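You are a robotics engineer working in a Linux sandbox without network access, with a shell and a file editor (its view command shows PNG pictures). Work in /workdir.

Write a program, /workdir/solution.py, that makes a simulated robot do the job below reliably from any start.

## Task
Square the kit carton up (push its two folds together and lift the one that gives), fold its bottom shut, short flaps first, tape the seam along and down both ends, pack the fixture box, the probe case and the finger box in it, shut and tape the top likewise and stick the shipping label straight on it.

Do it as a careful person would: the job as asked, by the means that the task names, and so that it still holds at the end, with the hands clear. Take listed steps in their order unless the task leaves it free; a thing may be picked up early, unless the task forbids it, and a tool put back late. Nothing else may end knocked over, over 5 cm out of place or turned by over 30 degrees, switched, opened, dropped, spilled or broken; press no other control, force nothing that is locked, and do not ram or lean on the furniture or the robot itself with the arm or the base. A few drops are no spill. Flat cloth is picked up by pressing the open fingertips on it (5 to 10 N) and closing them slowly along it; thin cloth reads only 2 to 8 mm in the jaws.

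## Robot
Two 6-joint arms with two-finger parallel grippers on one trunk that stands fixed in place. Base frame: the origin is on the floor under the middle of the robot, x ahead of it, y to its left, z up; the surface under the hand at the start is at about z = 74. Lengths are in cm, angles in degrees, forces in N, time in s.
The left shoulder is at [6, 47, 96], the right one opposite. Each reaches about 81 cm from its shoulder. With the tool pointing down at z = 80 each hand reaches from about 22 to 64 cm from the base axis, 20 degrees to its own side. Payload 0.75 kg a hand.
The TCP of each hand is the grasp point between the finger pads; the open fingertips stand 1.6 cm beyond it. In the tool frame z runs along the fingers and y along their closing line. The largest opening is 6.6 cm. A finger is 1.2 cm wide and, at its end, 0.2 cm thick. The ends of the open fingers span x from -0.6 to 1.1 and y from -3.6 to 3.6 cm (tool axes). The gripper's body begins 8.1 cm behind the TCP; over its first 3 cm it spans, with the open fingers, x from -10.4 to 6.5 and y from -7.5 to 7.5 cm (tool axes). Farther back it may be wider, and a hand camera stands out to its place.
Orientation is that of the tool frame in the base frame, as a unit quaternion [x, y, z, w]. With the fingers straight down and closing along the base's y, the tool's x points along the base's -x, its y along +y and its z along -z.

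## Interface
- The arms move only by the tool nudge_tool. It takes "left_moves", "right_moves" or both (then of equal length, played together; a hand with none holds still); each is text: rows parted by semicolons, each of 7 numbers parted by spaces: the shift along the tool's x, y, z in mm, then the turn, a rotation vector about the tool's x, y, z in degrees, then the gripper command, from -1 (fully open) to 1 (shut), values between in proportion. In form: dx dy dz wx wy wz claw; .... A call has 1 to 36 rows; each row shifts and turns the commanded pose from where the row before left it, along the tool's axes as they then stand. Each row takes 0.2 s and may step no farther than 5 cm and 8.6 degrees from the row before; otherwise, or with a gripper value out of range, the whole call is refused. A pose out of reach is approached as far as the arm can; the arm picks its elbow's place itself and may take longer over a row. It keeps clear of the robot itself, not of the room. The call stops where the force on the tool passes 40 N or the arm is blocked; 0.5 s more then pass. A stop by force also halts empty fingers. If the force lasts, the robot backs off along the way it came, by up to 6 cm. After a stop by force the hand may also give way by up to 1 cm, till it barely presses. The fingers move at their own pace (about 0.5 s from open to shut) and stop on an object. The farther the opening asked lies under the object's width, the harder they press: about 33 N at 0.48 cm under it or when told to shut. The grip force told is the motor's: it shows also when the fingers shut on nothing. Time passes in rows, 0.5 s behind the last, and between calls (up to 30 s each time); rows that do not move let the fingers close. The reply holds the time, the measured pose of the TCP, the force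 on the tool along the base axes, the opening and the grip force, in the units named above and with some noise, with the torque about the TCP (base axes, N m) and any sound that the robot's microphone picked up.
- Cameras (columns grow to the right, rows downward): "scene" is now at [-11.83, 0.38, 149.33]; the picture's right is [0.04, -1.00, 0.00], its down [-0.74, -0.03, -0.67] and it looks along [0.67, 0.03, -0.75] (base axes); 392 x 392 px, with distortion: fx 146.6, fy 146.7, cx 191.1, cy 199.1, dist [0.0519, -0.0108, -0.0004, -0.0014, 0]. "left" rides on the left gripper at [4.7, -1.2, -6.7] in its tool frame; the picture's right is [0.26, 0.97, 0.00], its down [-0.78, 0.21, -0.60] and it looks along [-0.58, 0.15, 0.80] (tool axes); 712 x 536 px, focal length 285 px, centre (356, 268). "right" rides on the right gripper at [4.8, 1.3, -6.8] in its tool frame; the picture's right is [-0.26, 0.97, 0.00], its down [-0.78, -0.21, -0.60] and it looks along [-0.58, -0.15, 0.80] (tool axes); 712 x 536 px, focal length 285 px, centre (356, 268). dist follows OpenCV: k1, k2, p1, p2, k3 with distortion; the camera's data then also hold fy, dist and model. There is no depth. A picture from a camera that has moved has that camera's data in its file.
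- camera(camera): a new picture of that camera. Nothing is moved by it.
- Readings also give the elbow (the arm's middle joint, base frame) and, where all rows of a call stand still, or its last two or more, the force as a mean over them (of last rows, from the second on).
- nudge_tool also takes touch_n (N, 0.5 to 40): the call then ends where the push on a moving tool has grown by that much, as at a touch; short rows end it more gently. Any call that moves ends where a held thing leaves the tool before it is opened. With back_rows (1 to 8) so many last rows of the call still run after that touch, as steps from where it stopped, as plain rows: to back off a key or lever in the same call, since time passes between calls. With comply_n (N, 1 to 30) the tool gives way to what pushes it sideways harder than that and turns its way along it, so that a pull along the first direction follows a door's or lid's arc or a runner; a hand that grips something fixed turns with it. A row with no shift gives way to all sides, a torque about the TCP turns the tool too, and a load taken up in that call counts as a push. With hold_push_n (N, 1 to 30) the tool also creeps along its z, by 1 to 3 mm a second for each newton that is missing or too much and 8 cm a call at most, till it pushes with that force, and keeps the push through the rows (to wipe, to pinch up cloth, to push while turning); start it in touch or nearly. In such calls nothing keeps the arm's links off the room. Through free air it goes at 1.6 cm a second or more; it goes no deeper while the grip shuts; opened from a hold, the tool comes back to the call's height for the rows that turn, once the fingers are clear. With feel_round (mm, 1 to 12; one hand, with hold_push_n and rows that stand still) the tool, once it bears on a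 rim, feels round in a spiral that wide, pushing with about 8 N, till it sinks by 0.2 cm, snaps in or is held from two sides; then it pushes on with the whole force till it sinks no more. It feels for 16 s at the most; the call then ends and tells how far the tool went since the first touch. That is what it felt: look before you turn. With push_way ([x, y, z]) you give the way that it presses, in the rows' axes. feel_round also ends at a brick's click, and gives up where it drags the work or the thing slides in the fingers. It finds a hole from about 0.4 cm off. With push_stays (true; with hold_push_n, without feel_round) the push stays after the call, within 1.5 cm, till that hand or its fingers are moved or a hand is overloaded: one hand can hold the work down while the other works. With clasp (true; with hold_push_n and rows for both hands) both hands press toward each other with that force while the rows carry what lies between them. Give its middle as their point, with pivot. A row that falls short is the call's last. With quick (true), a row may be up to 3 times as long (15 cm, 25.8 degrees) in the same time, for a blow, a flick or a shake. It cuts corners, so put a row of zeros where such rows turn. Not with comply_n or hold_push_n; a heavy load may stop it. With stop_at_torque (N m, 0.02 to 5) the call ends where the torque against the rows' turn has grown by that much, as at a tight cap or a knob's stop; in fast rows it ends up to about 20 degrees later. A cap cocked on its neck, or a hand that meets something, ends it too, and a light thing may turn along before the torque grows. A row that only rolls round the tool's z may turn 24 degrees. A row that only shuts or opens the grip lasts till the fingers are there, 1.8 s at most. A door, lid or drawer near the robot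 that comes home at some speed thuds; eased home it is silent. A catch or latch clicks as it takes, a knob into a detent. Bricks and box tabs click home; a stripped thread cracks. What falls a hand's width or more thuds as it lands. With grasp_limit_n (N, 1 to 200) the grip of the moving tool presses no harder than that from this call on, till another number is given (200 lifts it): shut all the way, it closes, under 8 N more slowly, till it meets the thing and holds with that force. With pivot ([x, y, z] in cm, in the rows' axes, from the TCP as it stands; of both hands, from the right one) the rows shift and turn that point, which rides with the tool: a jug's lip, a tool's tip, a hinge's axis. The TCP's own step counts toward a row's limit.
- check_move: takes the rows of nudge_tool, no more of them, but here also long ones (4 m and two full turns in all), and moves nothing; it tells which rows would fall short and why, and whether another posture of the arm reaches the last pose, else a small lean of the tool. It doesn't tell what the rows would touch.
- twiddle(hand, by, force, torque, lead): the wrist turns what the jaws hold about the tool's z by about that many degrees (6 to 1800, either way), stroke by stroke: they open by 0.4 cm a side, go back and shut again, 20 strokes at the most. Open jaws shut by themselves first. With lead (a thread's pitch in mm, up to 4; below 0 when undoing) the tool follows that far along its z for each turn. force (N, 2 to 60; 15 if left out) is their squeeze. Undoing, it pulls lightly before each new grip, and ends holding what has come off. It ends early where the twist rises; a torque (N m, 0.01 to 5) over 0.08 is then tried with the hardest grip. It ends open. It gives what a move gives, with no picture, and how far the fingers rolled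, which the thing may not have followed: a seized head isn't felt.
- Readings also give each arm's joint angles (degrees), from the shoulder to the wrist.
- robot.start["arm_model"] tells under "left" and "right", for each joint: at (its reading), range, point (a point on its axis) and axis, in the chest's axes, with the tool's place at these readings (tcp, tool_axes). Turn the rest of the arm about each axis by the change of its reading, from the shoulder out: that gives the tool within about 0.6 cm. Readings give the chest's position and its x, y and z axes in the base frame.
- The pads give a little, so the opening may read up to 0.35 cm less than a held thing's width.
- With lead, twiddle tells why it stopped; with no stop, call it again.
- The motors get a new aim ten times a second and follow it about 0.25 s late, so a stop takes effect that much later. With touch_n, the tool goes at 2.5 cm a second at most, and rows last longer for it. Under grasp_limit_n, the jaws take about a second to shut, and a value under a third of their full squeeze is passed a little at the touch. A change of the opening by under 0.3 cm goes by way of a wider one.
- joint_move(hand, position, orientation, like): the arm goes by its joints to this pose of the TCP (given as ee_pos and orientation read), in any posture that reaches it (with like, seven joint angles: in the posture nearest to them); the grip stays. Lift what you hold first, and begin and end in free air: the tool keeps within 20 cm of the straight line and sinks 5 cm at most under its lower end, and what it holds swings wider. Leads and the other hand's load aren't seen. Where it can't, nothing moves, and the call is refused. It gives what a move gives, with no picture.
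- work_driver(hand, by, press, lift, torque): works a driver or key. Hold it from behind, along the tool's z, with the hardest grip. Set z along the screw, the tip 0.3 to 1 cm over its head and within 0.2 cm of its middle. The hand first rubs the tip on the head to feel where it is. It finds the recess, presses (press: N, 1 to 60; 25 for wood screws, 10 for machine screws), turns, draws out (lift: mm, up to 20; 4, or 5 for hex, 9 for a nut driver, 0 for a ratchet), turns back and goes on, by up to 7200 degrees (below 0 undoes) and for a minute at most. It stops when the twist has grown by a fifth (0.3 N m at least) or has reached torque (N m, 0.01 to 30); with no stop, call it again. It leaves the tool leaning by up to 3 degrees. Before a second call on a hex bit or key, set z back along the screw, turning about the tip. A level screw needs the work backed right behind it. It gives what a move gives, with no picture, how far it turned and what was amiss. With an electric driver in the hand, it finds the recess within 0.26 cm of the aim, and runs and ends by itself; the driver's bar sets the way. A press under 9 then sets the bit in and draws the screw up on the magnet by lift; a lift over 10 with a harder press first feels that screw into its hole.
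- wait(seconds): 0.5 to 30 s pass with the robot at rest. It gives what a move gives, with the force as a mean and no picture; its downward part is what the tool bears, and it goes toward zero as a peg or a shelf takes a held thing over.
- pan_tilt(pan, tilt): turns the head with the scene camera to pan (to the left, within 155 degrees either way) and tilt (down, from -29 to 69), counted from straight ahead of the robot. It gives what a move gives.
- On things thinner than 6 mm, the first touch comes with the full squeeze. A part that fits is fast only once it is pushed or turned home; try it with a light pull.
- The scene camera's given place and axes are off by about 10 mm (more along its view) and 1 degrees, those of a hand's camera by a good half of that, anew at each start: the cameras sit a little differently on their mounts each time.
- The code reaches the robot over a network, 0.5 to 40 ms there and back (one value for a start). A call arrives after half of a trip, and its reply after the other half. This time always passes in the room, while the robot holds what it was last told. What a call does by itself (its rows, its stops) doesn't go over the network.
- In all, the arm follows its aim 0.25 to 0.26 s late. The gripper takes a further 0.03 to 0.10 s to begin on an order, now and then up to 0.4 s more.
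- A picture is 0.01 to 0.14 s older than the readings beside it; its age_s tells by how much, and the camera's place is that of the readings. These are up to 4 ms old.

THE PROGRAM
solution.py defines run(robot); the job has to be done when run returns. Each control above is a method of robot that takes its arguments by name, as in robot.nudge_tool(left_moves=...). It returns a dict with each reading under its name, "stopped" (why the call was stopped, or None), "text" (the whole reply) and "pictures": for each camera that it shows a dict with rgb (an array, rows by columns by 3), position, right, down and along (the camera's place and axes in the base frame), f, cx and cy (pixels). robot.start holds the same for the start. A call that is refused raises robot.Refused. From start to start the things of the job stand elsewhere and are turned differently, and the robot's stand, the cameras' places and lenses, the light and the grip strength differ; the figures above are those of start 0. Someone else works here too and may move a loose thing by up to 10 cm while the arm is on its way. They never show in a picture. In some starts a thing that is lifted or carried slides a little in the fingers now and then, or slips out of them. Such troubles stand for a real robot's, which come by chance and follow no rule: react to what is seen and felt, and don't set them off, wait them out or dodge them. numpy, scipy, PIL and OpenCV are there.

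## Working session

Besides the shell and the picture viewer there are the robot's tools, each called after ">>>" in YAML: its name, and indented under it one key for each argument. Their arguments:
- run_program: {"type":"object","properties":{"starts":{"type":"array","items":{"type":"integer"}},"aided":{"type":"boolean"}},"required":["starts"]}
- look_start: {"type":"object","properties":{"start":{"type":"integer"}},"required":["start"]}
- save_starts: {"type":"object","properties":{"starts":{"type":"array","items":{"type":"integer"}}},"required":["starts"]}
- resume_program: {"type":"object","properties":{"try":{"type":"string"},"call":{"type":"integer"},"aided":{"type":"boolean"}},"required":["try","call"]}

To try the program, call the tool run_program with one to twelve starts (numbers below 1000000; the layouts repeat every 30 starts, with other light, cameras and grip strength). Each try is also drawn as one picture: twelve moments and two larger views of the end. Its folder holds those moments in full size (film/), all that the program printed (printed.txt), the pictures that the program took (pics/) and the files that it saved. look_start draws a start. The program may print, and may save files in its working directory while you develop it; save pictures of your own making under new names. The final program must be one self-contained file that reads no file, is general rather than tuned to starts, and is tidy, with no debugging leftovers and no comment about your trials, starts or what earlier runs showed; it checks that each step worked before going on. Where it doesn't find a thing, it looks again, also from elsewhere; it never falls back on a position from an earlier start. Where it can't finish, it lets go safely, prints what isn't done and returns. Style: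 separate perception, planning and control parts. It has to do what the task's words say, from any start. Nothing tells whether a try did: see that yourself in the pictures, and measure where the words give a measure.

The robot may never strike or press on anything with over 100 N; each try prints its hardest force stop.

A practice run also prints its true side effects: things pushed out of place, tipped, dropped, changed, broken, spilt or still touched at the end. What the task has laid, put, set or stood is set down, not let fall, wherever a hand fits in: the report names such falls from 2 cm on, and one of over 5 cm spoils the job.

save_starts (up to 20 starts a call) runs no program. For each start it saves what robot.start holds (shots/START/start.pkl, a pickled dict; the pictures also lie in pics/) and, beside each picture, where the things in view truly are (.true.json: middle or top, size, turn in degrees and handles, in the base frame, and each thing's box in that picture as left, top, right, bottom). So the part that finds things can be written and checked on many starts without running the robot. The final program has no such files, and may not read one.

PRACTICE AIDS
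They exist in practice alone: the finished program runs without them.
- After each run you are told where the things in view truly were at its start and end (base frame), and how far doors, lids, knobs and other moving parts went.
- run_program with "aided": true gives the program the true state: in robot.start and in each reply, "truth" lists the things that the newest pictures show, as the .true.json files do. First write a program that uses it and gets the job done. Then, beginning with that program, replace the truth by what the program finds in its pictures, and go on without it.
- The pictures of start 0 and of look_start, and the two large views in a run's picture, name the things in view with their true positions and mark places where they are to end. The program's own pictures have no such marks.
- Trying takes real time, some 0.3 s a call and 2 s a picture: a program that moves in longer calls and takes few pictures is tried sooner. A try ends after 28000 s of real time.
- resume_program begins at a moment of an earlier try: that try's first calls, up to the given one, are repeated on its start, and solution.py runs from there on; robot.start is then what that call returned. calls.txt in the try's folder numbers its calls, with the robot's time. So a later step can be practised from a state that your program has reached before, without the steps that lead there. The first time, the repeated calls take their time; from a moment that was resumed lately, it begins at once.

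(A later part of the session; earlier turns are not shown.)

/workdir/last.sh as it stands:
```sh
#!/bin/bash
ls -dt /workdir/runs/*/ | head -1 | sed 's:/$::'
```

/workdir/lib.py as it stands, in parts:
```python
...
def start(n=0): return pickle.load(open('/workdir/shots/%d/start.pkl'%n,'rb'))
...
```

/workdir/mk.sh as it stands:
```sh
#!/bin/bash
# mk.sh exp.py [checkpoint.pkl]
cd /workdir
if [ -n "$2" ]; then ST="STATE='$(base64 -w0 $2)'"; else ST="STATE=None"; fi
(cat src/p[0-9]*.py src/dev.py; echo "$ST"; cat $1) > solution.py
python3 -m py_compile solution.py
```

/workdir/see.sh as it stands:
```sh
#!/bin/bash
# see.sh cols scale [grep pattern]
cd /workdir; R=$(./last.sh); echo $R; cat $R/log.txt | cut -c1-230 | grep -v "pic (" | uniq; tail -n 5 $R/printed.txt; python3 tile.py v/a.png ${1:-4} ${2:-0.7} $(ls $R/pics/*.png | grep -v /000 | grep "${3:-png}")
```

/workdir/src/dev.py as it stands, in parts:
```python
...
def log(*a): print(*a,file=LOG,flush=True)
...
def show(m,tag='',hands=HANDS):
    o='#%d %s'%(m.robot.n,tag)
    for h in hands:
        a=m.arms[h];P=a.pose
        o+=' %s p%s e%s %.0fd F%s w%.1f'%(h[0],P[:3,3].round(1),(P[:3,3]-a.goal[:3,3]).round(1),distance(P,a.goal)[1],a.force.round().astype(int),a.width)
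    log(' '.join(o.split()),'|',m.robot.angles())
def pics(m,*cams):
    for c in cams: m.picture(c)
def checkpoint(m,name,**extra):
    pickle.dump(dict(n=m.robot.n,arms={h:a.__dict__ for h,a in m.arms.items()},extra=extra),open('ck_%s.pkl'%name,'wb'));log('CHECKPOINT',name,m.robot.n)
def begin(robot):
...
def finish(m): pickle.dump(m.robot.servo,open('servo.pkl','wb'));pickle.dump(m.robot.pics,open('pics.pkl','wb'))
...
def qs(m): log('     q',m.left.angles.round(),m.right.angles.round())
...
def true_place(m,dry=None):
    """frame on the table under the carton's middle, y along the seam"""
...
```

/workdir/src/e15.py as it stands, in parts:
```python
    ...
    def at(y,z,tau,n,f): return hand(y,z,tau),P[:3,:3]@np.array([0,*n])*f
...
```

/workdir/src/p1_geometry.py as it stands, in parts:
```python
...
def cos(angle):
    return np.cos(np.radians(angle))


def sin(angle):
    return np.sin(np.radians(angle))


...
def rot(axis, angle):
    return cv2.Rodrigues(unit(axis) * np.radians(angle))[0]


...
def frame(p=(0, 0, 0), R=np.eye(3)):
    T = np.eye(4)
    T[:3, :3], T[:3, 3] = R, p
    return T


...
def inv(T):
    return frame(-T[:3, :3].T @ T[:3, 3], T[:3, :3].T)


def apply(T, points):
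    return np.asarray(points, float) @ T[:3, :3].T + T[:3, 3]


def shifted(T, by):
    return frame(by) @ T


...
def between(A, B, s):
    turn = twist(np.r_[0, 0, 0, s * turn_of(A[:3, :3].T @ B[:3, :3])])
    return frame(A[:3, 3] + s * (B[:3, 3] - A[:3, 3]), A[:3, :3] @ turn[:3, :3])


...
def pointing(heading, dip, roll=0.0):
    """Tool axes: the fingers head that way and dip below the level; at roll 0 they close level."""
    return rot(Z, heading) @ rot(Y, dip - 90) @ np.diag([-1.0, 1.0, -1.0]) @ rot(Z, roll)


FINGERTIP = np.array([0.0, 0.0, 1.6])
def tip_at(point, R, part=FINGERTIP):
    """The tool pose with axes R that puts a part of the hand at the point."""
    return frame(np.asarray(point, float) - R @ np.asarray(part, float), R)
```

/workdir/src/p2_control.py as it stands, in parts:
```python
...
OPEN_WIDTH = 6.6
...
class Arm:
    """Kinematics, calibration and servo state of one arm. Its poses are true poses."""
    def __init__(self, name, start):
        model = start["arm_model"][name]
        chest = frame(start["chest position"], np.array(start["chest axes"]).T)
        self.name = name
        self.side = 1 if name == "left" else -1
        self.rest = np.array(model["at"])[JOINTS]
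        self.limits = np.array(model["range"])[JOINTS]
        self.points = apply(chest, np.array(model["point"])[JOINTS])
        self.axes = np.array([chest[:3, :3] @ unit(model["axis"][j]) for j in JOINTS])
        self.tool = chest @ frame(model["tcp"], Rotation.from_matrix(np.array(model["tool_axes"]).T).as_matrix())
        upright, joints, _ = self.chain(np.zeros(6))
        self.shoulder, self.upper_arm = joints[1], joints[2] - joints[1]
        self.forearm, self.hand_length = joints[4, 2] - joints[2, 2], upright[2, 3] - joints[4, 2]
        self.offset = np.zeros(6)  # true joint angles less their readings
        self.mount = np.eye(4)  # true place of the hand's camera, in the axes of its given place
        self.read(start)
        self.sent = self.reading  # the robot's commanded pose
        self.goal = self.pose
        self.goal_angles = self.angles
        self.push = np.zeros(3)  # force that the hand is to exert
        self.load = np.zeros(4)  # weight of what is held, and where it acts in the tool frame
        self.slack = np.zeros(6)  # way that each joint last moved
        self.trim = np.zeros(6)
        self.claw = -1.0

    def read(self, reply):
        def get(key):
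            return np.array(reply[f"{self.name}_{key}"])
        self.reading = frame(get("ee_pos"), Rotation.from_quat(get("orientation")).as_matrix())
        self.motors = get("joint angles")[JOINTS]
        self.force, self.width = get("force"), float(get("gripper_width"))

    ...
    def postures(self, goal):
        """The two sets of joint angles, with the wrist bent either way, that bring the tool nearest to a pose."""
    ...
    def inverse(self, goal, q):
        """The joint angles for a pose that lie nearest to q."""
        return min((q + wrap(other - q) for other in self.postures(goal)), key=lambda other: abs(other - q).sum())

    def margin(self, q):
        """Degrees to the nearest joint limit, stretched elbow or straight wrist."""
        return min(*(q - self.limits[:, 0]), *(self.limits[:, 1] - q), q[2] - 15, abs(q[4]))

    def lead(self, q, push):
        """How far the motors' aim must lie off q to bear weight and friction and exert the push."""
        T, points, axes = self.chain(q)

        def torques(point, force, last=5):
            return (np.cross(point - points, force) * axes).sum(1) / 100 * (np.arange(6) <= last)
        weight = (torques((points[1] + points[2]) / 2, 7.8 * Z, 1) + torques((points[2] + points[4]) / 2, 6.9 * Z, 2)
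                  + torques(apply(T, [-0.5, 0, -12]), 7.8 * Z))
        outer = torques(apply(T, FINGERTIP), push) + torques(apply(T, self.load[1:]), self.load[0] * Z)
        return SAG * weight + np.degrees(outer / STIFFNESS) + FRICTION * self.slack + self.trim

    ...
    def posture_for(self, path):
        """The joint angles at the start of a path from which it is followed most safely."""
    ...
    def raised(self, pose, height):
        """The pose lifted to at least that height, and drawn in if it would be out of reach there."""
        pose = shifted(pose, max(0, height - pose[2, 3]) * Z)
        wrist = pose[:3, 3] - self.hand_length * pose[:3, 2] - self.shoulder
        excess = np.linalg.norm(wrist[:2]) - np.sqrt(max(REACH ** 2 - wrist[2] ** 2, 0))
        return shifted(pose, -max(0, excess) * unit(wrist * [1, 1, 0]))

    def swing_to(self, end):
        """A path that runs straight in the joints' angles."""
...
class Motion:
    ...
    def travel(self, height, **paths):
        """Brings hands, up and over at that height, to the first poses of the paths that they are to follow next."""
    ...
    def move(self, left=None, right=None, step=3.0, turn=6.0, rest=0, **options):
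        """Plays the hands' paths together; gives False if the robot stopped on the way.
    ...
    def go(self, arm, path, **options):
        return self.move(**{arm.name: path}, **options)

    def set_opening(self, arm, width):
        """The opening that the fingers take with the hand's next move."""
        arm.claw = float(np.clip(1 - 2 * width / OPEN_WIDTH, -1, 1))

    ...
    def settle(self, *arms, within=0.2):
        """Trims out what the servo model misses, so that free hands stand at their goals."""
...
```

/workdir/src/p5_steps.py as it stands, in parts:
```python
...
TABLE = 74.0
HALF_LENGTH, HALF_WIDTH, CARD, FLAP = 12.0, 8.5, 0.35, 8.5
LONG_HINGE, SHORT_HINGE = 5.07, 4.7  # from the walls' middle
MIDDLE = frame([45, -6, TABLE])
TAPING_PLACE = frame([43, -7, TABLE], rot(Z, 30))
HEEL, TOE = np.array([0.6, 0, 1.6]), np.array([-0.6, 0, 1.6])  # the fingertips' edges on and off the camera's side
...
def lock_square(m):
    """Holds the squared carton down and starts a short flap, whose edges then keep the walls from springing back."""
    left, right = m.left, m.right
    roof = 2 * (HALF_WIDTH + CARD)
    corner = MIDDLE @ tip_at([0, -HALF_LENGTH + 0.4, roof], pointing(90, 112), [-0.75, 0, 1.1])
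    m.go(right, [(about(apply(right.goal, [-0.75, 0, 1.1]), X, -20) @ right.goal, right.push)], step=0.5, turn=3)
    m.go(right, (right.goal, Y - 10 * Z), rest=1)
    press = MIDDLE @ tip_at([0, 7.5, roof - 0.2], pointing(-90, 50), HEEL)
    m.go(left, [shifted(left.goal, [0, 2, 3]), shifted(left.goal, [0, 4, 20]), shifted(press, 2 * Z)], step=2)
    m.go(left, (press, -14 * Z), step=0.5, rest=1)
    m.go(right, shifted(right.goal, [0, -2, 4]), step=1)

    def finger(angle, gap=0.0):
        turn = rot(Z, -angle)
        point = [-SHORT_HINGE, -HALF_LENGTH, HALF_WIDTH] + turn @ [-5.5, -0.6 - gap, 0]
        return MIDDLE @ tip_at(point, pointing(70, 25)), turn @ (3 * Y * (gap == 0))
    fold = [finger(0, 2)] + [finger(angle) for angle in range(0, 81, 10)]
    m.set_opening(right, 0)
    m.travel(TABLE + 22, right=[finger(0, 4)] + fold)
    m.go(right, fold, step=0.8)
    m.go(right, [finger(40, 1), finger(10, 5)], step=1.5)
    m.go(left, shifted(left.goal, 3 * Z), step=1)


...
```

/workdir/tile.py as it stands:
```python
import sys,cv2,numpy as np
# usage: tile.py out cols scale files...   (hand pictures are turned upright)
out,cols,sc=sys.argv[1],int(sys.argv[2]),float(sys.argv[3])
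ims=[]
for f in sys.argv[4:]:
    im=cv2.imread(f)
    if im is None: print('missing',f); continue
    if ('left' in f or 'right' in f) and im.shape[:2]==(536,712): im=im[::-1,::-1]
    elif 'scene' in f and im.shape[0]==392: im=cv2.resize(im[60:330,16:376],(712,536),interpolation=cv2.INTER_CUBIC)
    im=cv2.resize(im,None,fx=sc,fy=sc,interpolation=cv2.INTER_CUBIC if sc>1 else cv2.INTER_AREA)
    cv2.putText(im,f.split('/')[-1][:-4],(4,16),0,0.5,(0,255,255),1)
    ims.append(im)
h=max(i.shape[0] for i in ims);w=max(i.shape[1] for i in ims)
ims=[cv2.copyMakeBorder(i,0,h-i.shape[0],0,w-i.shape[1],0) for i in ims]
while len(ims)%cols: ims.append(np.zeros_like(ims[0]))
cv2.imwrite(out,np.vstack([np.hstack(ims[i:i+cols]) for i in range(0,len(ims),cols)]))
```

```bash
cd /workdir && ./see.sh 3 0.7
```

```text
/workdir/runs/037_start0
     q [53. 21. 91.  4. 31. -6.] [ -2.  28. 114.  16.  26. -41.]
#89 lifted r p[ 48.5 -45.8 81. ] e[ 0.1 -0.1 0.1] 0d F[ 0 1 -10] w2.2 | bb=90.4 bt=-3.0 fb=90.5 ft=3.2 lb=101.1 lw=87.7 rb=97.8 c[36.9, -10.7, 87.6] y-56 t90 t[51.7, -42.3, 80.8] y26 t0
#92 up r p[ 59. -27.8 110.9] e[ 0.1 -0.2 0.1] 1d F[ 1 -1 -2] w2.2 | bb=90.5 bt=-3.3 fb=90.5 ft=3.5 lb=101.1 lw=87.7 rb=97.8 c[36.8, -10.7, 87.6] y-56 t90 t[60.1, -28.7, 106.6] y115 t91
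     q [53. 21. 91.  4. 31. -6.] [ 12.   7. 101.  95.  22.  85.]
#94 ready l p[39.2 1.9 94.5] e[ 0.4 0.6 -0.1] 1d F[ 2 1 21] w6.6 r p[ 55.9 -23.1 106.3] e[ 0. -0.1 0. ] 0d F[ 0 1 -3] w2.2 | bb=90.5 fb=90.5 ft=3.5 lb=101.1 lw=87.7 rb=97.8 c[36.8, -10.7, 87.6] y-56 t90 t[56.8, -24.0, 102.0] y117 
CHECKPOINT t 97
   #98 ! heard: rip
#98 wall l p[39.2 1.9 94.5] e[ 0.4 0.6 -0.1] 1d F[ 2 4 22] w6.6 r p[ 54.6 -20.9 106.3] e[-0.2 0.5 -0. ] 2d F[10 -1 -5] w2.2 | bb=90.5 fb=90.5 ft=3.5 lb=101.1 lw=87.7 rb=97.8 c[36.8, -10.8, 87.6] y-56 t90 t[55.6, -22.0, 102.0] y112
   AUDIT #99 right margin 12 at [ 24.   3. 105. 107.  12.  75.] step 3
   #99 ! heard: rip, rip
#99 wall top l p[39.1 2. 94.5] e[ 0.4 0.6 -0.1] 1d F[ 1 2 21] w6.6 r p[ 54.4 -20.5 110.7] e[-0.3 0.9 -0.2] 3d F[ 4 -4 -7] w2.2 | bb=90.5 fb=90.5 ft=3.6 lb=101.1 lw=87.7 rb=97.8 c[36.8, -10.8, 87.6] y-56 t90 t[55.6, -21.7, 106.4] y
   AUDIT #100 right margin 10 at [ 25.   2. 104.  99.  10.  84.] step 3
   #100 ! heard: rip
#100 edge l p[39.1 1.9 94.5] e[ 0.4 0.6 -0.1] 1d F[ 2 0 21] w6.6 r p[ 54.6 -20.9 110.8] e[ 0.5 -0.5 -1.2] 2d F[ 3 -1 -4] w2.2 | bb=90.5 fb=90.5 ft=3.6 lb=101.1 lw=87.7 rb=97.8 c[36.8, -10.8, 87.6] y-56 t90 t[55.5, -22.1, 106.5] y1
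   AUDIT #101 right margin -81 at [ 37.   1. 105. 256.   3. -77.] step 47
   #101 ! right hand out of reach, approached as far as the arm can: row 11 (row 11: the arm can't take that pose from this posture; short by 0.6 cm and 1.0 degrees)
   #101 ! heard: rip
#101 -8 l p[39.1 1.9 94.5] e[ 0.3 0.6 -0.1] 1d F[ 1 2 22] w6.6 r p[ 52.5 -18.2 109.8] e[0. 0. 0.] 0d F[11 0 -6] w2.3 | bb=90.5 fb=90.5 ft=3.6 lb=101.1 lw=87.7 rb=97.8 c[36.8, -10.8, 87.6] y-56 t90 t[53.6, -20.2, 105.6] y-78 t87
   AUDIT #103 right margin 0 at [ 32.   3. 106. 110.  -0.  68.] step 9
   #103 ! heard: rip, snap
#103 -2 l p[39.1 1.9 94.5] e[ 0.3 0.6 -0.1] 1d F[ 1 1 20] w6.6 r p[ 44.1 -7.6 113.3] e[-2.4 1.7 0.7] 3d F[-4 -6 -3] w2.2 | bb=90.5 fb=90.5 ft=3.6 lb=101.1 lw=87.7 rb=97.8 c[36.8, -10.8, 87.6] y-56 t90 t[45.4, -9.0, 109.0] y-14 t91
CHECKPOINT u 106
```

View /workdir/v/a.png

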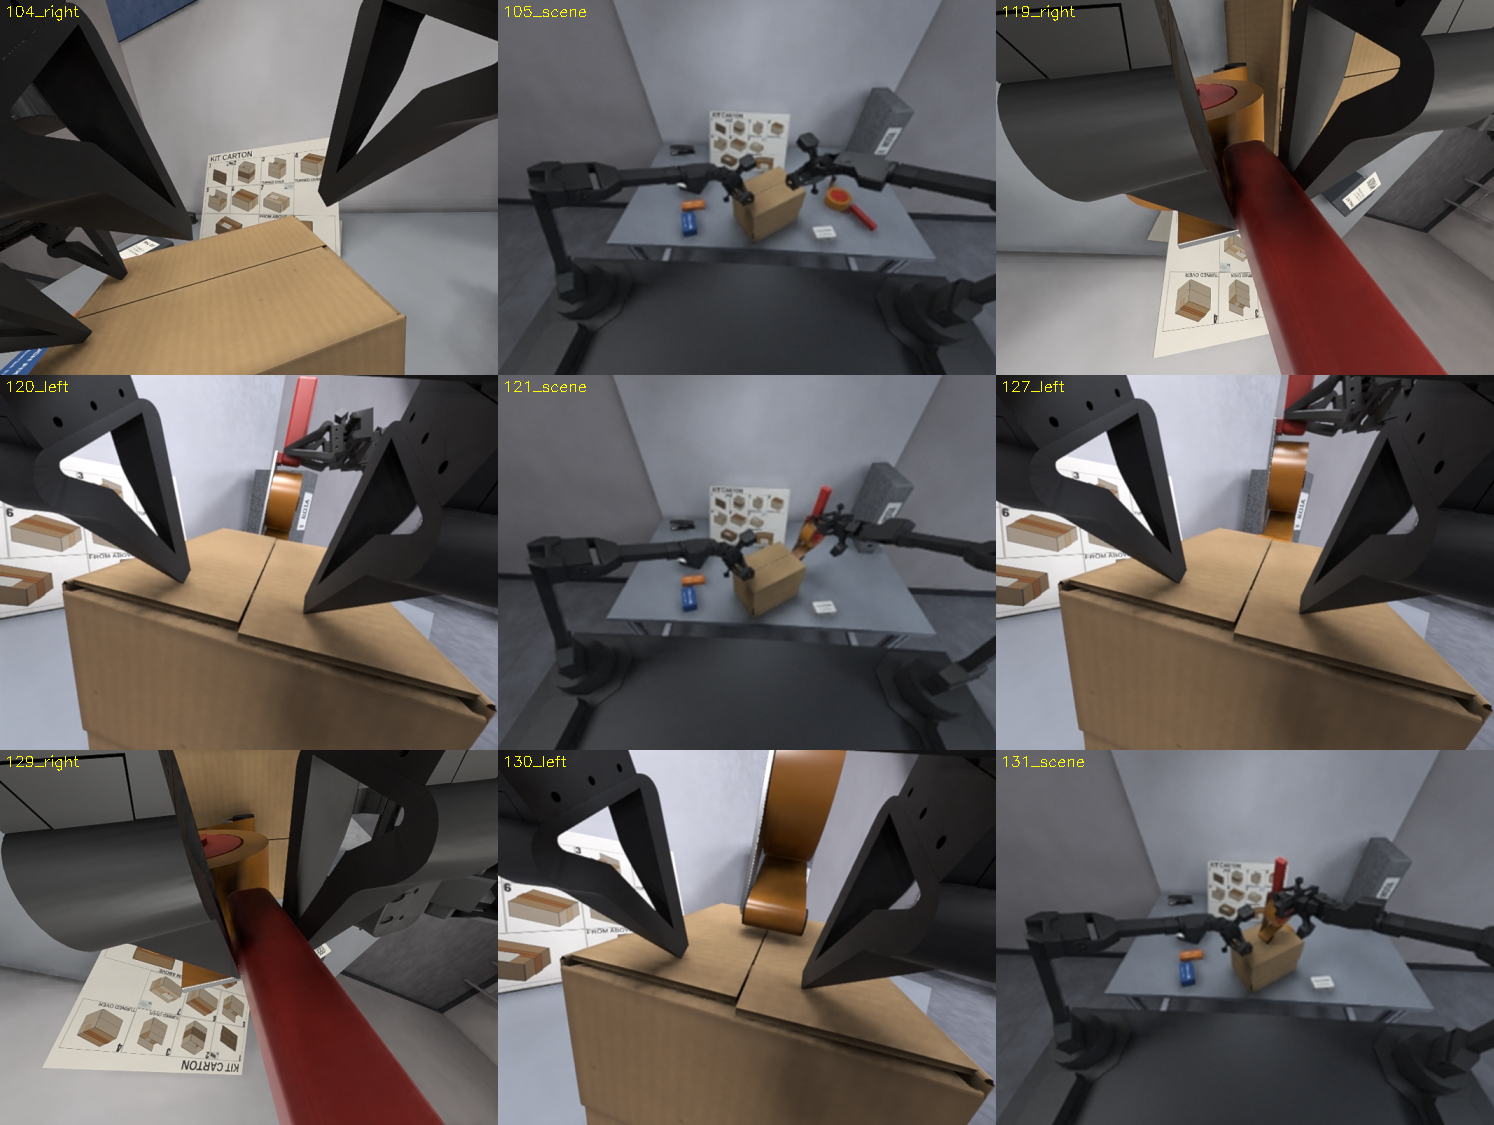

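```bash
cd /workdir && cat runs/037_start0/calls.txt | tail -14 | cut -c1-150; python3 -c "
import cv2
a=cv2.imread('runs/037_start0/pics/127_left.png')[::-1,::-1][60:300,300:500]
b=cv2.imread('runs/037_start0/pics/130_left.png')[::-1,::-1][60:300,300:500]
c=cv2.imread('runs/037_start0/pics/129_right.png')[::-1,::-1][0:240,250:450]
import numpy as np
cv2.imwrite('v/a.png',cv2.resize(np.hstack([a,b,c]),None,fx=2.4,fy=2.4,interpolation=cv2.INTER_CUBIC))"
```

```text
93 172.6 s nudge_tool
94 173.6 s nudge_tool
95 173.6 s camera
96 173.6 s camera
97 173.7 s camera
98 176.0 s nudge_tool
99 179.0 s nudge_tool
100 180.7 s nudge_tool
101 183.6 s nudge_tool
102 183.6 s camera
103 188.8 s nudge_tool
104 188.8 s camera
105 188.8 s camera
106 188.9 s camera
```

View /workdir/v/a.png

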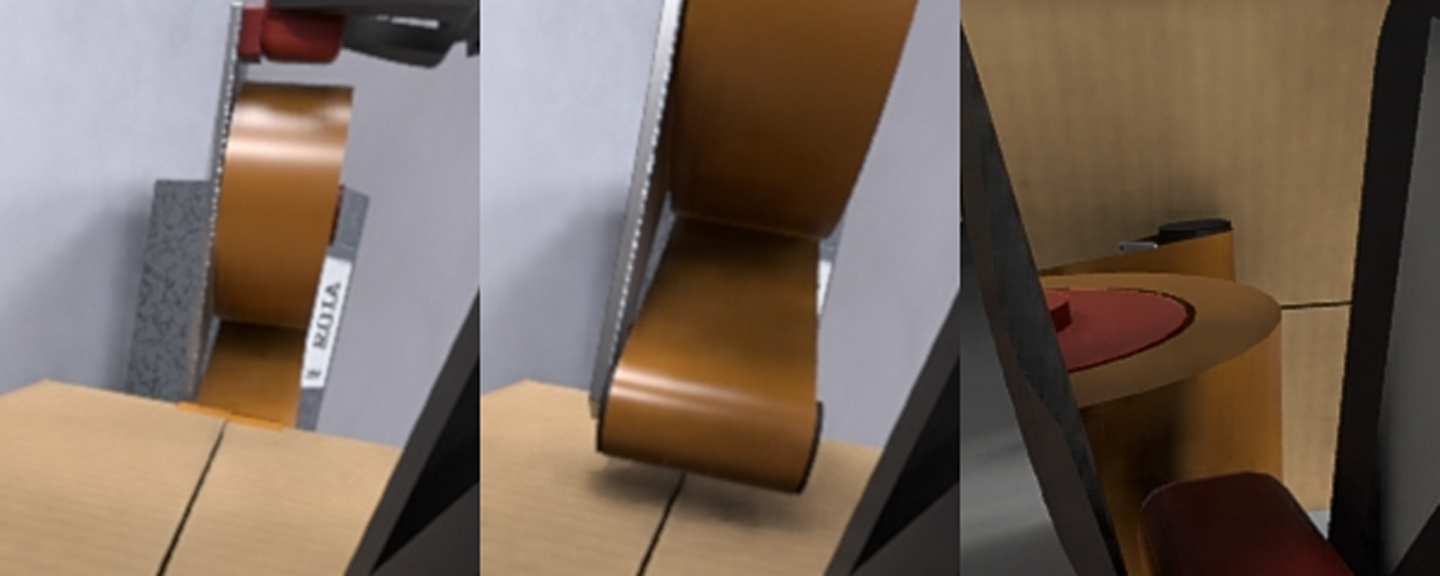

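```bash
cd /workdir
cat > /tmp/g.py <<'EOF'
exec(open('/workdir/lib.py').read())
import json
st=start(0);R=Arm('right',st)
def gun_axes(tau,t=Y):
    x=-cos(tau)*t-sin(tau)*Z;y=-sin(tau)*t+cos(tau)*Z
    return np.array([x,y,np.cross(x,y)]).T
ROLLER=np.array([13.9,-5.1,0])
guns=[]
for n in range(30):
    for f in glob.glob('/workdir/shots/%d/pics/*.true.json'%n):
        g=[t for t in json.load(open(f))['things'] if t['name']=='red tape gun']
        if g: guns.append(frame(g[0]['centre'],rot(Z,g[0]['yaw'])));break
print(len(guns))
for dip in (60,65,90,97,105):
    grip=frame([-4.6,-1.65,0],pointing(0,dip))
    mg=[[min(max(R.margin(q) for q in R.postures(shifted(G@grip,h*Z))) for h in (0,6,12))] for G in guns]
    print('dip',dip,'pick margins',np.sort(np.ravel(mg)).round()[:8])
    for yaw,c in ((22,(43,-8)),(30,(43,-7)),(36,(44,-6))):
      for H in (93,84.5):
        P=frame([*c,0],rot(Z,yaw))
        way=[(-16,H-4.5,75),(-13.5,H-4.5,75),(-13.5,H,80),(-11,H+1.2,95),(-5,H+1.2,110),(2,H+1.2,110),(8,H+1.2,80),(12.4,H+1.2,55),(13.5,H-4.5,45),(14,H-4.5,65)]
        path=[P@tip_at([0,y,z],gun_axes(t),ROLLER)@grip for y,z,t in way]
        R.goal_angles=np.zeros(6);q=R.posture_for(path);Q=[q]
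        for A,B in zip(path,path[1:]):
            for s in (.25,.5,.75,1): Q.append(R.inverse(between(A,B,s),Q[-1]))
        Q=np.array(Q);print('   yaw',yaw,'H',H,'margin %.0f'%min(map(R.margin,Q)),'min',Q.min(0).round(),'max',Q.max(0).round())
EOF
python3 /tmp/g.py
```

```text
10
dip 60 pick margins [ 2.  3.  5.  6.  9.  9. 10. 16.]
   yaw 22 H 93 margin -4 min [  30.   -7.   11.  -68.   15. -170.] max [  81.   65.  110.   11.   87. -116.]
   yaw 22 H 84.5 margin -301 min [  30.   -2.   11.   84.  -84. -328.] max [ 81.  73. 120. 476.  -1.  93.]
   yaw 30 H 93 margin -25 min [  27.   -2.   11.  -66.   16. -200.] max [  84.   64.  107.   38.   82. -127.]
   yaw 30 H 84.5 margin -122 min [  27.    2.   37.   75.  -17. -138.] max [ 84.  60. 116. 297.  75.  96.]
   yaw 36 H 93 margin -36 min [  25.    4.   42.  -68.   14. -211.] max [  84.   48.  101.   47.   71. -130.]
   yaw 36 H 84.5 margin -71 min [  25.    8.   52. -113.    5. -246.] max [ 84.  52. 110.  80.  67. -81.]
dip 65 pick margins [ 3.  3.  3.  7. 11. 12. 16. 17.]
   yaw 22 H 93 margin -4 min [  31.   -8.   11.  -78.    8. -159.] max [  82.   66.  114.    1.   83. -100.]
   yaw 22 H 84.5 margin -6 min [  31.   -2.   11. -181.    7. -147.] max [ 82.  74. 123. -70.  80.  23.]
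   yaw 30 H 93 margin -37 min [  28.   -3.   37.  -74.    8. -212.] max [  84.   52.  110.   50.   73. -115.]
   yaw 30 H 84.5 margin -76 min [ 28.   2.  47. -60. -69.  50.] max [ 84.  56. 119. 108.  -2. 251.]
   yaw 36 H 93 margin -49 min [  26.    3.   52.  -74.    6. -224.] max [  84.   44.  105.   59.   66. -123.]
   yaw 36 H 84.5 margin -110 min [  26.    8.   60.   21.  -13. -125.] max [ 84.  49. 113. 285.  63. 145.]
dip 90 pick margins [26. 33. 34. 35. 37. 38. 38. 41.]
   yaw 22 H 93 margin 18 min [  34.   -5.   59. -157.   30. -116.] max [ 80.  47. 127. -98.  59.  -2.]
   yaw 22 H 84.5 margin 12 min [  34.    5.   62. -163.   47. -105.] max [  80.   54.  132. -105.   62.    8.]
   yaw 30 H 93 margin -5 min [  30.   -1.   73. -180.   27. -108.] max [  81.   40.  123. -104.   55.   15.]
   yaw 30 H 84.5 margin -5 min [  30.    9.   75. -180.   44.  -96.] max [  81.   48.  127. -113.   58.   17.]
   yaw 36 H 93 margin -36 min [ 27.   4.  80. -19. -50.  79.] max [ 81.  36. 117.  71. -27. 211.]
   yaw 36 H 84.5 margin -31 min [ 27.  14.  82. -13. -55.  91.] max [ 81.  44. 121.  60. -42. 206.]
dip 97 pick margins [21. 29. 30. 33. 34. 35. 38. 38.]
   yaw 22 H 93 margin 10 min [  34.   -2.   66. -165.   42. -106.] max [  79.   45.  129. -109.   58.   -1.]
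   yaw 22 H 84.5 margin 8 min [  34.    9.   68. -167.   59.  -96.] max [  79.   53.  132. -116.   68.    8.]
   yaw 30 H 93 margin -17 min [ 31.   2.  78.  -0. -54.  83.] max [ 80.  39. 124.  63. -39. 192.]
   yaw 30 H 84.5 margin -20 min [ 31.  13.  79.  -0. -65.  93.] max [ 80.  48. 127.  55. -56. 195.]
   yaw 36 H 93 margin -28 min [ 28.   7.  84. -12. -51.  90.] max [ 79.  35. 118.  56. -38. 203.]
   yaw 36 H 84.5 margin -27 min [ 28.  17.  85. -10. -62. 100.] max [ 79.  45. 120.  48. -53. 202.]
dip 105 pick margins [15. 24. 26. 29. 30. 30. 34. 34.]
   yaw 22 H 93 margin 4 min [  34.    2.   72. -171.   55.  -95.] max [  77.   44.  130. -123.   64.    1.]
   yaw 22 H 84.5 margin 3 min [  34.   15.   72. -172.   62.  -86.] max [  77.   53.  131. -129.   80.    8.]
   yaw 30 H 93 margin -15 min [ 30.   6.  82.  -4. -61.  94.] max [ 78.  39. 124.  48. -51. 190.]
   yaw 30 H 84.5 margin -19 min [ 30.  18.  82.  -4. -76. 103.] max [ 78.  48. 126.  43. -60. 194.]
   yaw 36 H 93 margin -24 min [ 28.  11.  88. -14. -59. 102.] max [ 77.  36. 118.  40. -48. 199.]
   yaw 36 H 84.5 margin -24 min [ 28.  22.  88. -12. -73. 109.] max [ 77.  46. 119.  35. -58. 199.]
```

```bash
cd /workdir && cat > /tmp/g2.py <<'EOF'
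exec(open('/tmp/g.py').read().split('for dip in')[0])
for dip in (85,90,97):
    grip=frame([-4.6,-1.65,0],pointing(0,dip))
    print('dip',dip,'pick',[max(R.postures(G@grip),key=R.margin)[3:].round() for G in guns[:5]])
    for yaw,c in ((10,(42,-9)),(18,(42,-8)),(25,(42,-7))):
      for H in (93,84.85):
        P=frame([*c,0],rot(Z,yaw))
        way=[(-16,H-4.5,80),(-13.5,H-4.5,80),(-13.5,H,80),(-11,H+1.2,95),(-5,H+1.2,105),(2,H+1.2,105),(8,H+1.2,80),(12.4,H+1.2,55),(13.5,H-4.5,48),(14,H-4.5,65)]
        path=[P@tip_at([0,y,z],gun_axes(t),ROLLER)@grip for y,z,t in way]
        for q in R.postures(path[0]):
          Q=[q]
          for A,B in zip(path,path[1:]):
            for s in (.25,.5,.75,1): Q.append(R.inverse(between(A,B,s),Q[-1]))
          Q=np.array(Q);print('   yaw',yaw,'H %d'%H,'mg %3.0f'%min(map(R.margin,Q)),'start',Q[0].round().astype(int),'min',Q.min(0)[2:].round().astype(int),'max',Q.max(0)[2:].round().astype(int))
EOF
python3 /tmp/g2.py
```

```text
10
dip 85 pick [array([  3.,  38., -28.]), array([  4.,  38., -30.]), array([  4.,  42., -32.]), array([-0., 34.,  3.]), array([-0., 34.,  0.])]
   yaw 10 H 93 mg  -4 start [  45   -6  132 -125   45  -52] min [  11 -125   38 -143] max [132 -83  73 -39]
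   yaw 10 H 93 mg  -4 start [ 45  -6 132  55 -45 128] min [ 11  55 -73  37] max [132  97 -38 141]
   yaw 10 H 84 mg   1 start [  45    6  138 -136   57  -34] min [  28 -136   48 -126] max [138 -88  71 -18]
   yaw 10 H 84 mg   1 start [ 45   6 138  44 -57 146] min [ 28  44 -71  54] max [138  92 -48 162]
   yaw 18 H 93 mg  18 start [  39   -4  129 -142   36  -41] min [  46 -142   27 -125] max [129 -87  65 -28]
   yaw 18 H 93 mg  18 start [ 39  -4 129  38 -36 139] min [ 46  38 -65  55] max [129  93 -27 152]
   yaw 18 H 84 mg  13 start [  39    8  135 -152   51  -27] min [  51 -152   41 -114] max [135 -94  66  -9]
   yaw 18 H 84 mg   4 start [ 39   8 135  28 -51 153] min [ 51  28 -66  66] max [135  86 -41 171]
   yaw 25 H 93 mg  16 start [  35   -1  126 -159   31  -27] min [  60 -159   21 -118] max [126 -91  60 -13]
   yaw 25 H 93 mg   8 start [ 35  -1 126  21 -31 153] min [ 60  21 -60  62] max [126  89 -21 167]
   yaw 25 H 84 mg  10 start [  35   11  131 -165   47  -19] min [  64 -165   37 -106] max [131 -98  62   1]
   yaw 25 H 84 mg  -6 start [ 35  11 131  15 -47 161] min [ 64  15 -62  74] max [131  82 -37 181]
dip 90 pick [array([  0.,  45., -25.]), array([  0.,  45., -26.]), array([  0.,  49., -28.]), array([ 0., 41.,  3.]), array([ 0., 41.,  0.])]
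   yaw 10 H 93 mg  11 start [  44   -5  134 -133   50  -44] min [  34 -133   43 -129] max [134 -91  68 -32]
   yaw 10 H 93 mg  11 start [ 44  -5 134  47 -50 136] min [ 34  47 -68  51] max [134  89 -43 148]
   yaw 10 H 84 mg   5 start [  44    9  139 -141   64  -29] min [  39 -141   55 -117] max [139 -95  69 -15]
   yaw 10 H 84 mg   5 start [ 44   9 139  39 -64 151] min [ 39  39 -69  63] max [139  85 -55 165]
   yaw 18 H 93 mg  21 start [  38   -2  131 -149   43  -33] min [  53 -149   34 -118] max [131 -95  63 -22]
   yaw 18 H 93 mg  17 start [ 38  -2 131  31 -43 147] min [ 53  31 -63  62] max [131  85 -34 158]
   yaw 18 H 84 mg  14 start [  38   11  136 -156   59  -23] min [  57 -156   49 -107] max [ 136 -101   64   -7]
   yaw 18 H 84 mg   2 start [ 38  11 136  24 -59 157] min [ 57  24 -64  73] max [136  79 -49 173]
   yaw 25 H 93 mg  10 start [  34    1  127 -165   39  -22] min [  65 -165   29 -110] max [127 -99  58  -9]
   yaw 25 H 93 mg   4 start [ 34   1 127  15 -39 158] min [ 65  15 -58  70] max [127  81 -29 171]
   yaw 25 H 84 mg   6 start [  34   14  132 -169   56  -16] min [  68 -169   46  -99] max [ 132 -107   61    1]
   yaw 25 H 84 mg  -6 start [ 34  14 132  11 -56 164] min [ 68  11 -61  81] max [132  73 -46 181]
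dip 97 pick [array([ -3.,  54., -21.]), array([ -4.,  54., -23.]), array([ -4.,  58., -25.]), array([ 0., 51.,  2.]), array([ 0., 51.,  0.])]
   yaw 10 H 93 mg  15 start [  43   -1  136 -142   59  -36] min [  46 -142   53 -117] max [ 136 -101   66  -25]
   yaw 10 H 93 mg  15 start [ 43  -1 136  38 -59 144] min [ 46  38 -66  63] max [136  79 -53 155]
   yaw 10 H 84 mg   8 start [  43   14  139 -147   74  -24] min [  49 -147   66 -107] max [ 139 -106   74  -10]
   yaw 10 H 84 mg   5 start [ 43  14 139  33 -74 156] min [ 49  33 -74  73] max [139  74 -66 170]
   yaw 18 H 93 mg  18 start [  37    1  133 -157   54  -26] min [  61 -157   45 -108] max [ 133 -106   62  -16]
   yaw 18 H 93 mg  11 start [ 37   1 133  23 -54 154] min [ 61  23 -62  72] max [133  74 -45 164]
   yaw 18 H 84 mg  14 start [  37   16  136 -161   70  -19] min [  63 -161   61  -98] max [ 136 -112   70   -4]
   yaw 18 H 84 mg  -1 start [ 37  16 136  19 -70 161] min [ 63  19 -70  82] max [136  68 -61 176]
   yaw 25 H 93 mg   4 start [  33    4  129 -171   51  -17] min [  71 -171   41 -100] max [ 129 -111   58   -6]
   yaw 25 H 93 mg   1 start [ 33   4 129   9 -51 163] min [ 71   9 -58  80] max [129  69 -41 174]
   yaw 25 H 84 mg   3 start [  33   18  132 -172   67  -14] min [  73 -172   57  -90] max [ 132 -118   67    2]
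   yaw 25 H 84 mg  -7 start [ 33  18 132   8 -67 166] min [ 73   8 -67  90] max [132  62 -57 182]
```

```bash
cd /workdir && python3 - <<'EOF'
s=open('src/p2_control.py').read()
s=s.replace("        self.push = np.zeros(3)  # force that the hand is to exert\n","        self.push = np.zeros(3)  # force that the hand is to exert\n        self.contact = FINGERTIP  # where it acts, in the tool frame\n")
s=s.replace("torques(apply(T, FINGERTIP), push)","torques(apply(T, self.contact), push)")
open('src/p2_control.py','w').write(s)
s=open('src/p5_steps.py').read()
s=s.replace("TAPING_PLACE = frame([43, -7, TABLE], rot(Z, 30))","TAPING_PLACE = frame([42, -5, TABLE], rot(Z, 18))")
s=s.replace("    corner = MIDDLE @ tip_at([0, -HALF_LENGTH + 0.4, roof], pointing(90, 112), [-0.75, 0, 1.1])\n","")
s=s.rstrip()+'''


def play(m, *stages, **options):
    """Moves both hands through stages, each a pair of waypoints."""
    return m.move(*map(list, zip(*stages)), **options)


def fold_short_flaps(m, place, hinge, skew):
    """Bends both short flaps right in, so that they spring back no farther than level, and carries the carton on.

    The walls wedge the bent flaps; a squeeze toward the two sharp corners (skew) frees them.
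    """
    def outside(lean, depth, gap=0.0, force=0.0, down=0.0, skew=0.0, at=place):
        return [(at @ tip_at([side * skew, side * (HALF_LENGTH + CARD + gap), hinge - depth],
                             rot(X, -side * lean) @ pointing(0, 90), [0, side * OPEN_WIDTH / 2, 1.6]),
                 at[:3, :3] @ [-side * force * skew / HALF_LENGTH, -side * force, -down]) for side in (1, -1)]

    def inside(lean, force):
        return [(place @ tip_at([0, side * (HALF_LENGTH - CARD), hinge],
                                rot(X, -side * lean) @ pointing(0, 90), [0, -side * OPEN_WIDTH / 2, -3.4]),
                 side * force * place[:3, 1]) for side in (1, -1)]
    bend = [outside(45, 1.5, 6.5), outside(45, 1.5, 2, 6), outside(45, 1.5, 0, 10), outside(30, 1.8, 0, 5, 3),
            outside(30, 5.8, 0.3, 0, 5), inside(22, 7), inside(14, 10)]
    for arm in m.arms.values():
        m.set_opening(arm, OPEN_WIDTH)
    left, right = map(list, zip(*bend))
    m.travel(TABLE + hinge + 3, left=left, right=right)
    play(m, *bend[1:], step=0.8, turn=3)
    show(m, 'bent')
    play(m, inside(22, 0), outside(30, 5.8, 1.2), outside(30, 1, 1.2), outside(35, 1.3, 1.2, skew=skew), step=1.5)
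    play(m, *[outside(35, 1.3, 0, force, 1, skew) for force in (3, 6, 10)], step=0.4, rest=2)
    show(m, 'freed')
    play(m, outside(30, 1.5, 0, 5, skew=skew), outside(30, 1.3, 0, 5, skew=skew, at=TAPING_PLACE), step=0.8, turn=3)
    play(m, outside(30, 1.5, 0.5, skew=skew, at=TAPING_PLACE), outside(35, 1.5, 2, skew=skew, at=TAPING_PLACE),
         outside(35, -3, 6, at=TAPING_PLACE), step=1, turn=3)


def fold_long_flaps(m, place, hinge):
    """The right hand folds the near long flap; the left backs the carton, folds the far one and then holds both."""
    def on_flap(side, angle, radius, y, gap, moment):
        turn = rot(Y, -side * angle)
        force = (gap == 0) * np.interp(angle, [0, 12, 90], [0.2, 0.8, 1]) * moment / radius
        return [side * HALF_WIDTH, y, hinge] + turn @ [side * (CARD + gap), 0, radius], place[:3, :3] @ turn @ X * -side * force

    def near(angle, gap=0.0, moment=45):
        point, force = on_flap(-1, angle, 6.3, -0.5, gap, moment)
        return place @ tip_at(point, pointing(0, 50), TOE if angle < 50 else HEEL), force

    def far(angle, gap=0.0, moment=50, radius=5.4, y=9, dip=50):
        point, force = on_flap(1, angle, radius, y, gap, moment)
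        return place @ tip_at(point, pointing(-90, dip), HEEL + [0, OPEN_WIDTH / 2, 0]), force

    def backing(angle, gap=0.0):
        return far(angle, gap, 45, 6.3, 1.5, 46)
    m.travel(TABLE + hinge + 15, left=[backing(0, 2), backing(14), far(0, 1), far(45), far(90)],
             right=[near(0, 2), near(45), near(90)])
    play(m, *[(backing(b), near(a)) for a, b in ((0, 0), (12, 8), (25, 14), (35, 14), (45, 12), (55, 8), (70, 3))],
         (backing(0, 1), near(80)), (backing(0, 2), near(90)), step=0.7)
    show(m, 'near')
    m.move(far(0, 1), near(90, moment=80), step=1.5)
    m.go(m.left, [far(angle) for angle in range(0, 91, 10)] + [far(90, moment=85)], step=0.7, rest=1)
    show(m, 'far')
    m.go(m.right, [shifted(m.right.goal, 3 * Z), shifted(m.right.goal, place[:3, :3] @ [-2, -6, 8])], step=1.5)


'''
open('src/p5_steps.py','w').write(s)
EOF
cat > src/e16.py <<'EOF'
def run(robot):
    m=begin(robot);L,R=m.left,m.right
    m.move(shifted(L.goal,[0,5,0]),shifted(R.goal,[0,-5,0]))
    fold_short_flaps(m,true_place(m,MIDDLE),FLAP+LONG_HINGE+SHORT_HINGE,-2.5);show(m,'short')
    fold_long_flaps(m,true_place(m),FLAP+2*LONG_HINGE);show(m,'long');checkpoint(m,'o')
    m.robot.verbose='gun'
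    P=true_place(m);H=FLAP+2*LONG_HINGE+CARD
    t=m.robot.T('red tape gun') or dict(centre=[51.6,-42.4,76.9],yaw=26);G=frame(t['centre'],rot(Z,t['yaw']))
    grip=frame([-4.6,-1.65,-.5],pointing(0,90))
    def hand(y,z,tau): return P@tip_at([0,y,z],gun_axes(tau),ROLLER)@grip
    T=G@grip;m.set_opening(R,4)
    m.travel(102,right=[shifted(T,6*Z),T]);
    m.go(R,T,step=1);m.grip(R,0);qs(m)
    R.load=np.r_[3.3,apply(inv(grip),[2,0,0])];R.contact=apply(inv(grip),ROLLER)
    m.go(R,shifted(T,4*Z),step=.5,rest=1);show(m,'lifted',['right'])
    m.go(R,R.raised(T,104),step=1.5,turn=3)
    q=min(R.postures(hand(-26,H+2,80)),key=lambda q:q[3])
    path=R.swing_to(q)
    for p in path[::5]:
        g=p@inv(grip);log('   ',apply(g,[[15,-5,0],[-15,-2,0],[3,6,0]]).round().tolist())
    m.go(R,path,step=2,turn=5);show(m,'up',['right']);qs(m)
    m.go(R,hand(-15.5,H-4.7,80),step=1.5);m.settle(R);show(m,'ready');qs(m)
    pics(m,'right','left','scene')
    checkpoint(m,'t',grip=grip,P=P,G=G)
    finish(m)
EOF
./mk.sh src/e16.py runs/031_start0/ck_g.pkl && python3 dry.py 0 v 2>&1 | grep -v "^#" | tail -30
```

```text
CHECKPOINT o 60
   #61 !
   #62 !
   #63 !
   #64 !
   #65 !
     q [ 47.  18.  97.  32.  32. -47.] [  1.  33. 103.   0.  44. -25.]
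   #66 !
   #67 !
    [[67.0, -41.0, 104.0], [39.0, -52.0, 105.0], [52.0, -37.0, 104.0]]
    [[68.0, -44.0, 105.0], [40.0, -57.0, 106.0], [52.0, -42.0, 101.0]]
    [[68.0, -45.0, 106.0], [42.0, -61.0, 110.0], [52.0, -46.0, 101.0]]
    [[68.0, -43.0, 108.0], [45.0, -62.0, 115.0], [53.0, -49.0, 103.0]]
    [[67.0, -39.0, 108.0], [48.0, -60.0, 121.0], [55.0, -50.0, 105.0]]
    [[64.0, -35.0, 107.0], [51.0, -55.0, 125.0], [55.0, -49.0, 107.0]]
    [[61.0, -31.0, 104.0], [53.0, -47.0, 128.0], [56.0, -46.0, 109.0]]
    [[56.0, -29.0, 100.0], [52.0, -38.0, 128.0], [55.0, -42.0, 109.0]]
    [[51.0, -30.0, 95.0], [50.0, -29.0, 125.0], [53.0, -39.0, 108.0]]
   #68 !
   AUDIT #69 right margin 8 at [  23.  -10.  125. -167.   26.  -21.] step 4
   #69 !
     q [ 47.  18.  97.  32.  32. -47.] [  23.  -10.  125. -167.   26.  -21.]
   AUDIT #70 right margin 8 at [  23.  -10.  125. -167.   26.  -21.] step 4
   #70 !
     q [ 47.  18.  97.  32.  32. -47.] [  43.    2.  126. -143.   45.  -38.]
   #71 !
   #72 !
   #73 !
CHECKPOINT t 73
```

```bash
cd /workdir && sed -i 's/hand(-26,H+2,80)/hand(-21,H+2,80)/' src/e16.py && ./mk.sh src/e16.py runs/031_start0/ck_g.pkl && python3 dry.py 0 2>&1 | tail -30
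```

```text
   AUDIT #44 right margin 8 at [   3.   35.   84. -120.  -97.  105.] step 2
   AUDIT #57 arms 3.5 apart
   AUDIT #58 arms 3.6 apart
   AUDIT #59 arms 3.5 apart
     q [ 47.  18.  97.  32.  32. -47.] [  1.  33. 103.   0.  44. -25.]
     q [ 47.  18.  97.  32.  32. -47.] [  33.   -8.  123. -147.   29.  -39.]
     q [ 47.  18.  97.  32.  32. -47.] [  43.    2.  126. -143.   45.  -38.]
```

>>> resume_program:
  try: "031_start0"
  call: 42
  aided: true

```text
start 0: the program ran to its end; ended at 162 s after 39 calls; force stops 0; side effects: pk carton back bottom is still touched; pk carton front bottom is still touched; pk gun is still touched; pk gun does not stay where it was left; picture: runs/038_start0/film.png
truly, at the start (base frame, cm): kit carton middle [48.0, 3.5, 74.2], turned -90.0 degrees; fixture box middle [37.5, 27.2, 76.2], turned -162.0 degrees; kit carton inside top [43.5, 3.5, 82.8], turned -90.0 degrees; probe case middle [48.6, 27.9, 75.4], turned -80.0 degrees; finger box middle [35.8, -29.9, 75.7], turned -81.0 degrees; shipping label middle [60.7, 31.7, 81.5], turned -107.0 degrees; kit carton back bottom flap middle [38.6, -13.5, 75.2], turned to 0.0 degrees (shut 90.0, open 0.0); kit carton back wall middle [48.0, -13.5, 75.2], turned to 178.0 degrees (shut 90.0, open 0.0); kit carton front bottom flap middle [38.6, 3.5, 74.2], turned to 0.0 degrees (shut 90.0, open 0.0); kit carton left bottom flap middle [39.0, 7.0, 74.9], turned to 0.0 degrees (shut 90.0, open 0.0); kit carton left wall middle [48.0, 7.0, 74.9], turned to 2.0 degrees (shut 90.0, open 0.0); kit carton back top flap middle [57.4, -13.5, 75.2], turned to 0.0 degrees (shut 90.0, open 0.0); label feeder middle [63.2, 30.9, 77.7], turned -107.0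 degrees; kit carton left top flap middle [57.0, 7.0, 74.9], turned to 0.0 degrees (shut 90.0, open 0.0); kit carton front top flap middle [57.4, 3.5, 74.2], turned to 0.0 degrees (shut 90.0, open 0.0); red tape gun middle [51.6, -42.4, 76.9], turned 26.0 degrees
truly, at the end (base frame, cm): kit carton middle [35.1, -6.8, 87.6], turned -69.0 degrees; fixture box middle [37.5, 27.2, 76.2], turned -162.0 degrees; kit carton inside top [43.2, -3.7, 92.1], turned -69.0 degrees; probe case middle [48.6, 27.9, 75.4], turned -80.0 degrees; finger box middle [35.8, -29.9, 75.7], turned -81.0 degrees; shipping label middle [60.7, 31.7, 81.5], turned -107.0 degrees; kit carton left bottom flap middle [40.4, 3.3, 92.2], turned to 92.1 degrees (shut 90.0, open 0.0); kit carton left wall middle [39.0, 7.4, 87.6], turned to 87.7 degrees (shut 90.0, open 0.0); red tape gun middle [53.1, -19.8, 103.2], turned 8.0 degrees; kit carton front bottom flap middle [39.1, -5.3, 92.7], turned to 90.3 degrees (shut 90.0, open 0.0); kit carton back bottom flap middle [47.5, -2.8, 92.7], turned to 90.3 degrees (shut 90.0, open 0.0); kit carton back wall middle [51.5, -1.2, 87.6], turned to 92.3 degrees (shut 90.0, open 0.0); kit carton left top flap middle [39.0, 7.4, 78.6], turned to 0.0 degrees (shut 90.0, open 0.0); kit carton right bottom flap middle [46.3, -11.3, 92.1], turned to 92.2 degrees (shut 90.0, open 0.0); kit carton right wall middle [47.7, -15.4, 87.6], turned to 87.7 degrees (shut 90.0, open 0.0); kit carton front top flap middle [35.2, -6.8, 78.3], turned to 0.7 degrees (shut 90.0, open 0.0)
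truly, parts that move: kit carton back bottom flap turns from 90 (shut) to 0 (open) degrees: 0 at the start, -3.2 to 90.3 on the way, 90.3 at the end; kit carton back wall turns from 90 (shut) to 0 (open) degrees: 178 at the start, 89.2 to 178 on the way, 92.3 at the end; kit carton front bottom flap turns from 90 (shut) to 0 (open) degrees: 0 at the start, -1.4 to 90.3 on the way, 90.3 at the end; kit carton left bottom flap turns from 90 (shut) to 0 (open) degrees: 0 at the start, 0 to 172 on the way, 92.1 at the end; kit carton left wall turns from 90 (shut) to 0 (open) degrees: 2 at the start, 2 to 90.8 on the way, 87.7 at the end; kit carton back top flap turns from 90 (shut) to 0 (open) degrees: 0 at the start, -1.2 to 1.8 on the way, -1.2 at the end; kit carton left top flap turns from 90 (shut) to 0 (open) degrees: 0 at the start, 0 to 0 on the way, 0 at the end; kit carton front top flap turns from 90 (shut) to 0 (open) degrees: 0 at the start, -3 to 0.7 on the way, 0.7 at the end
```

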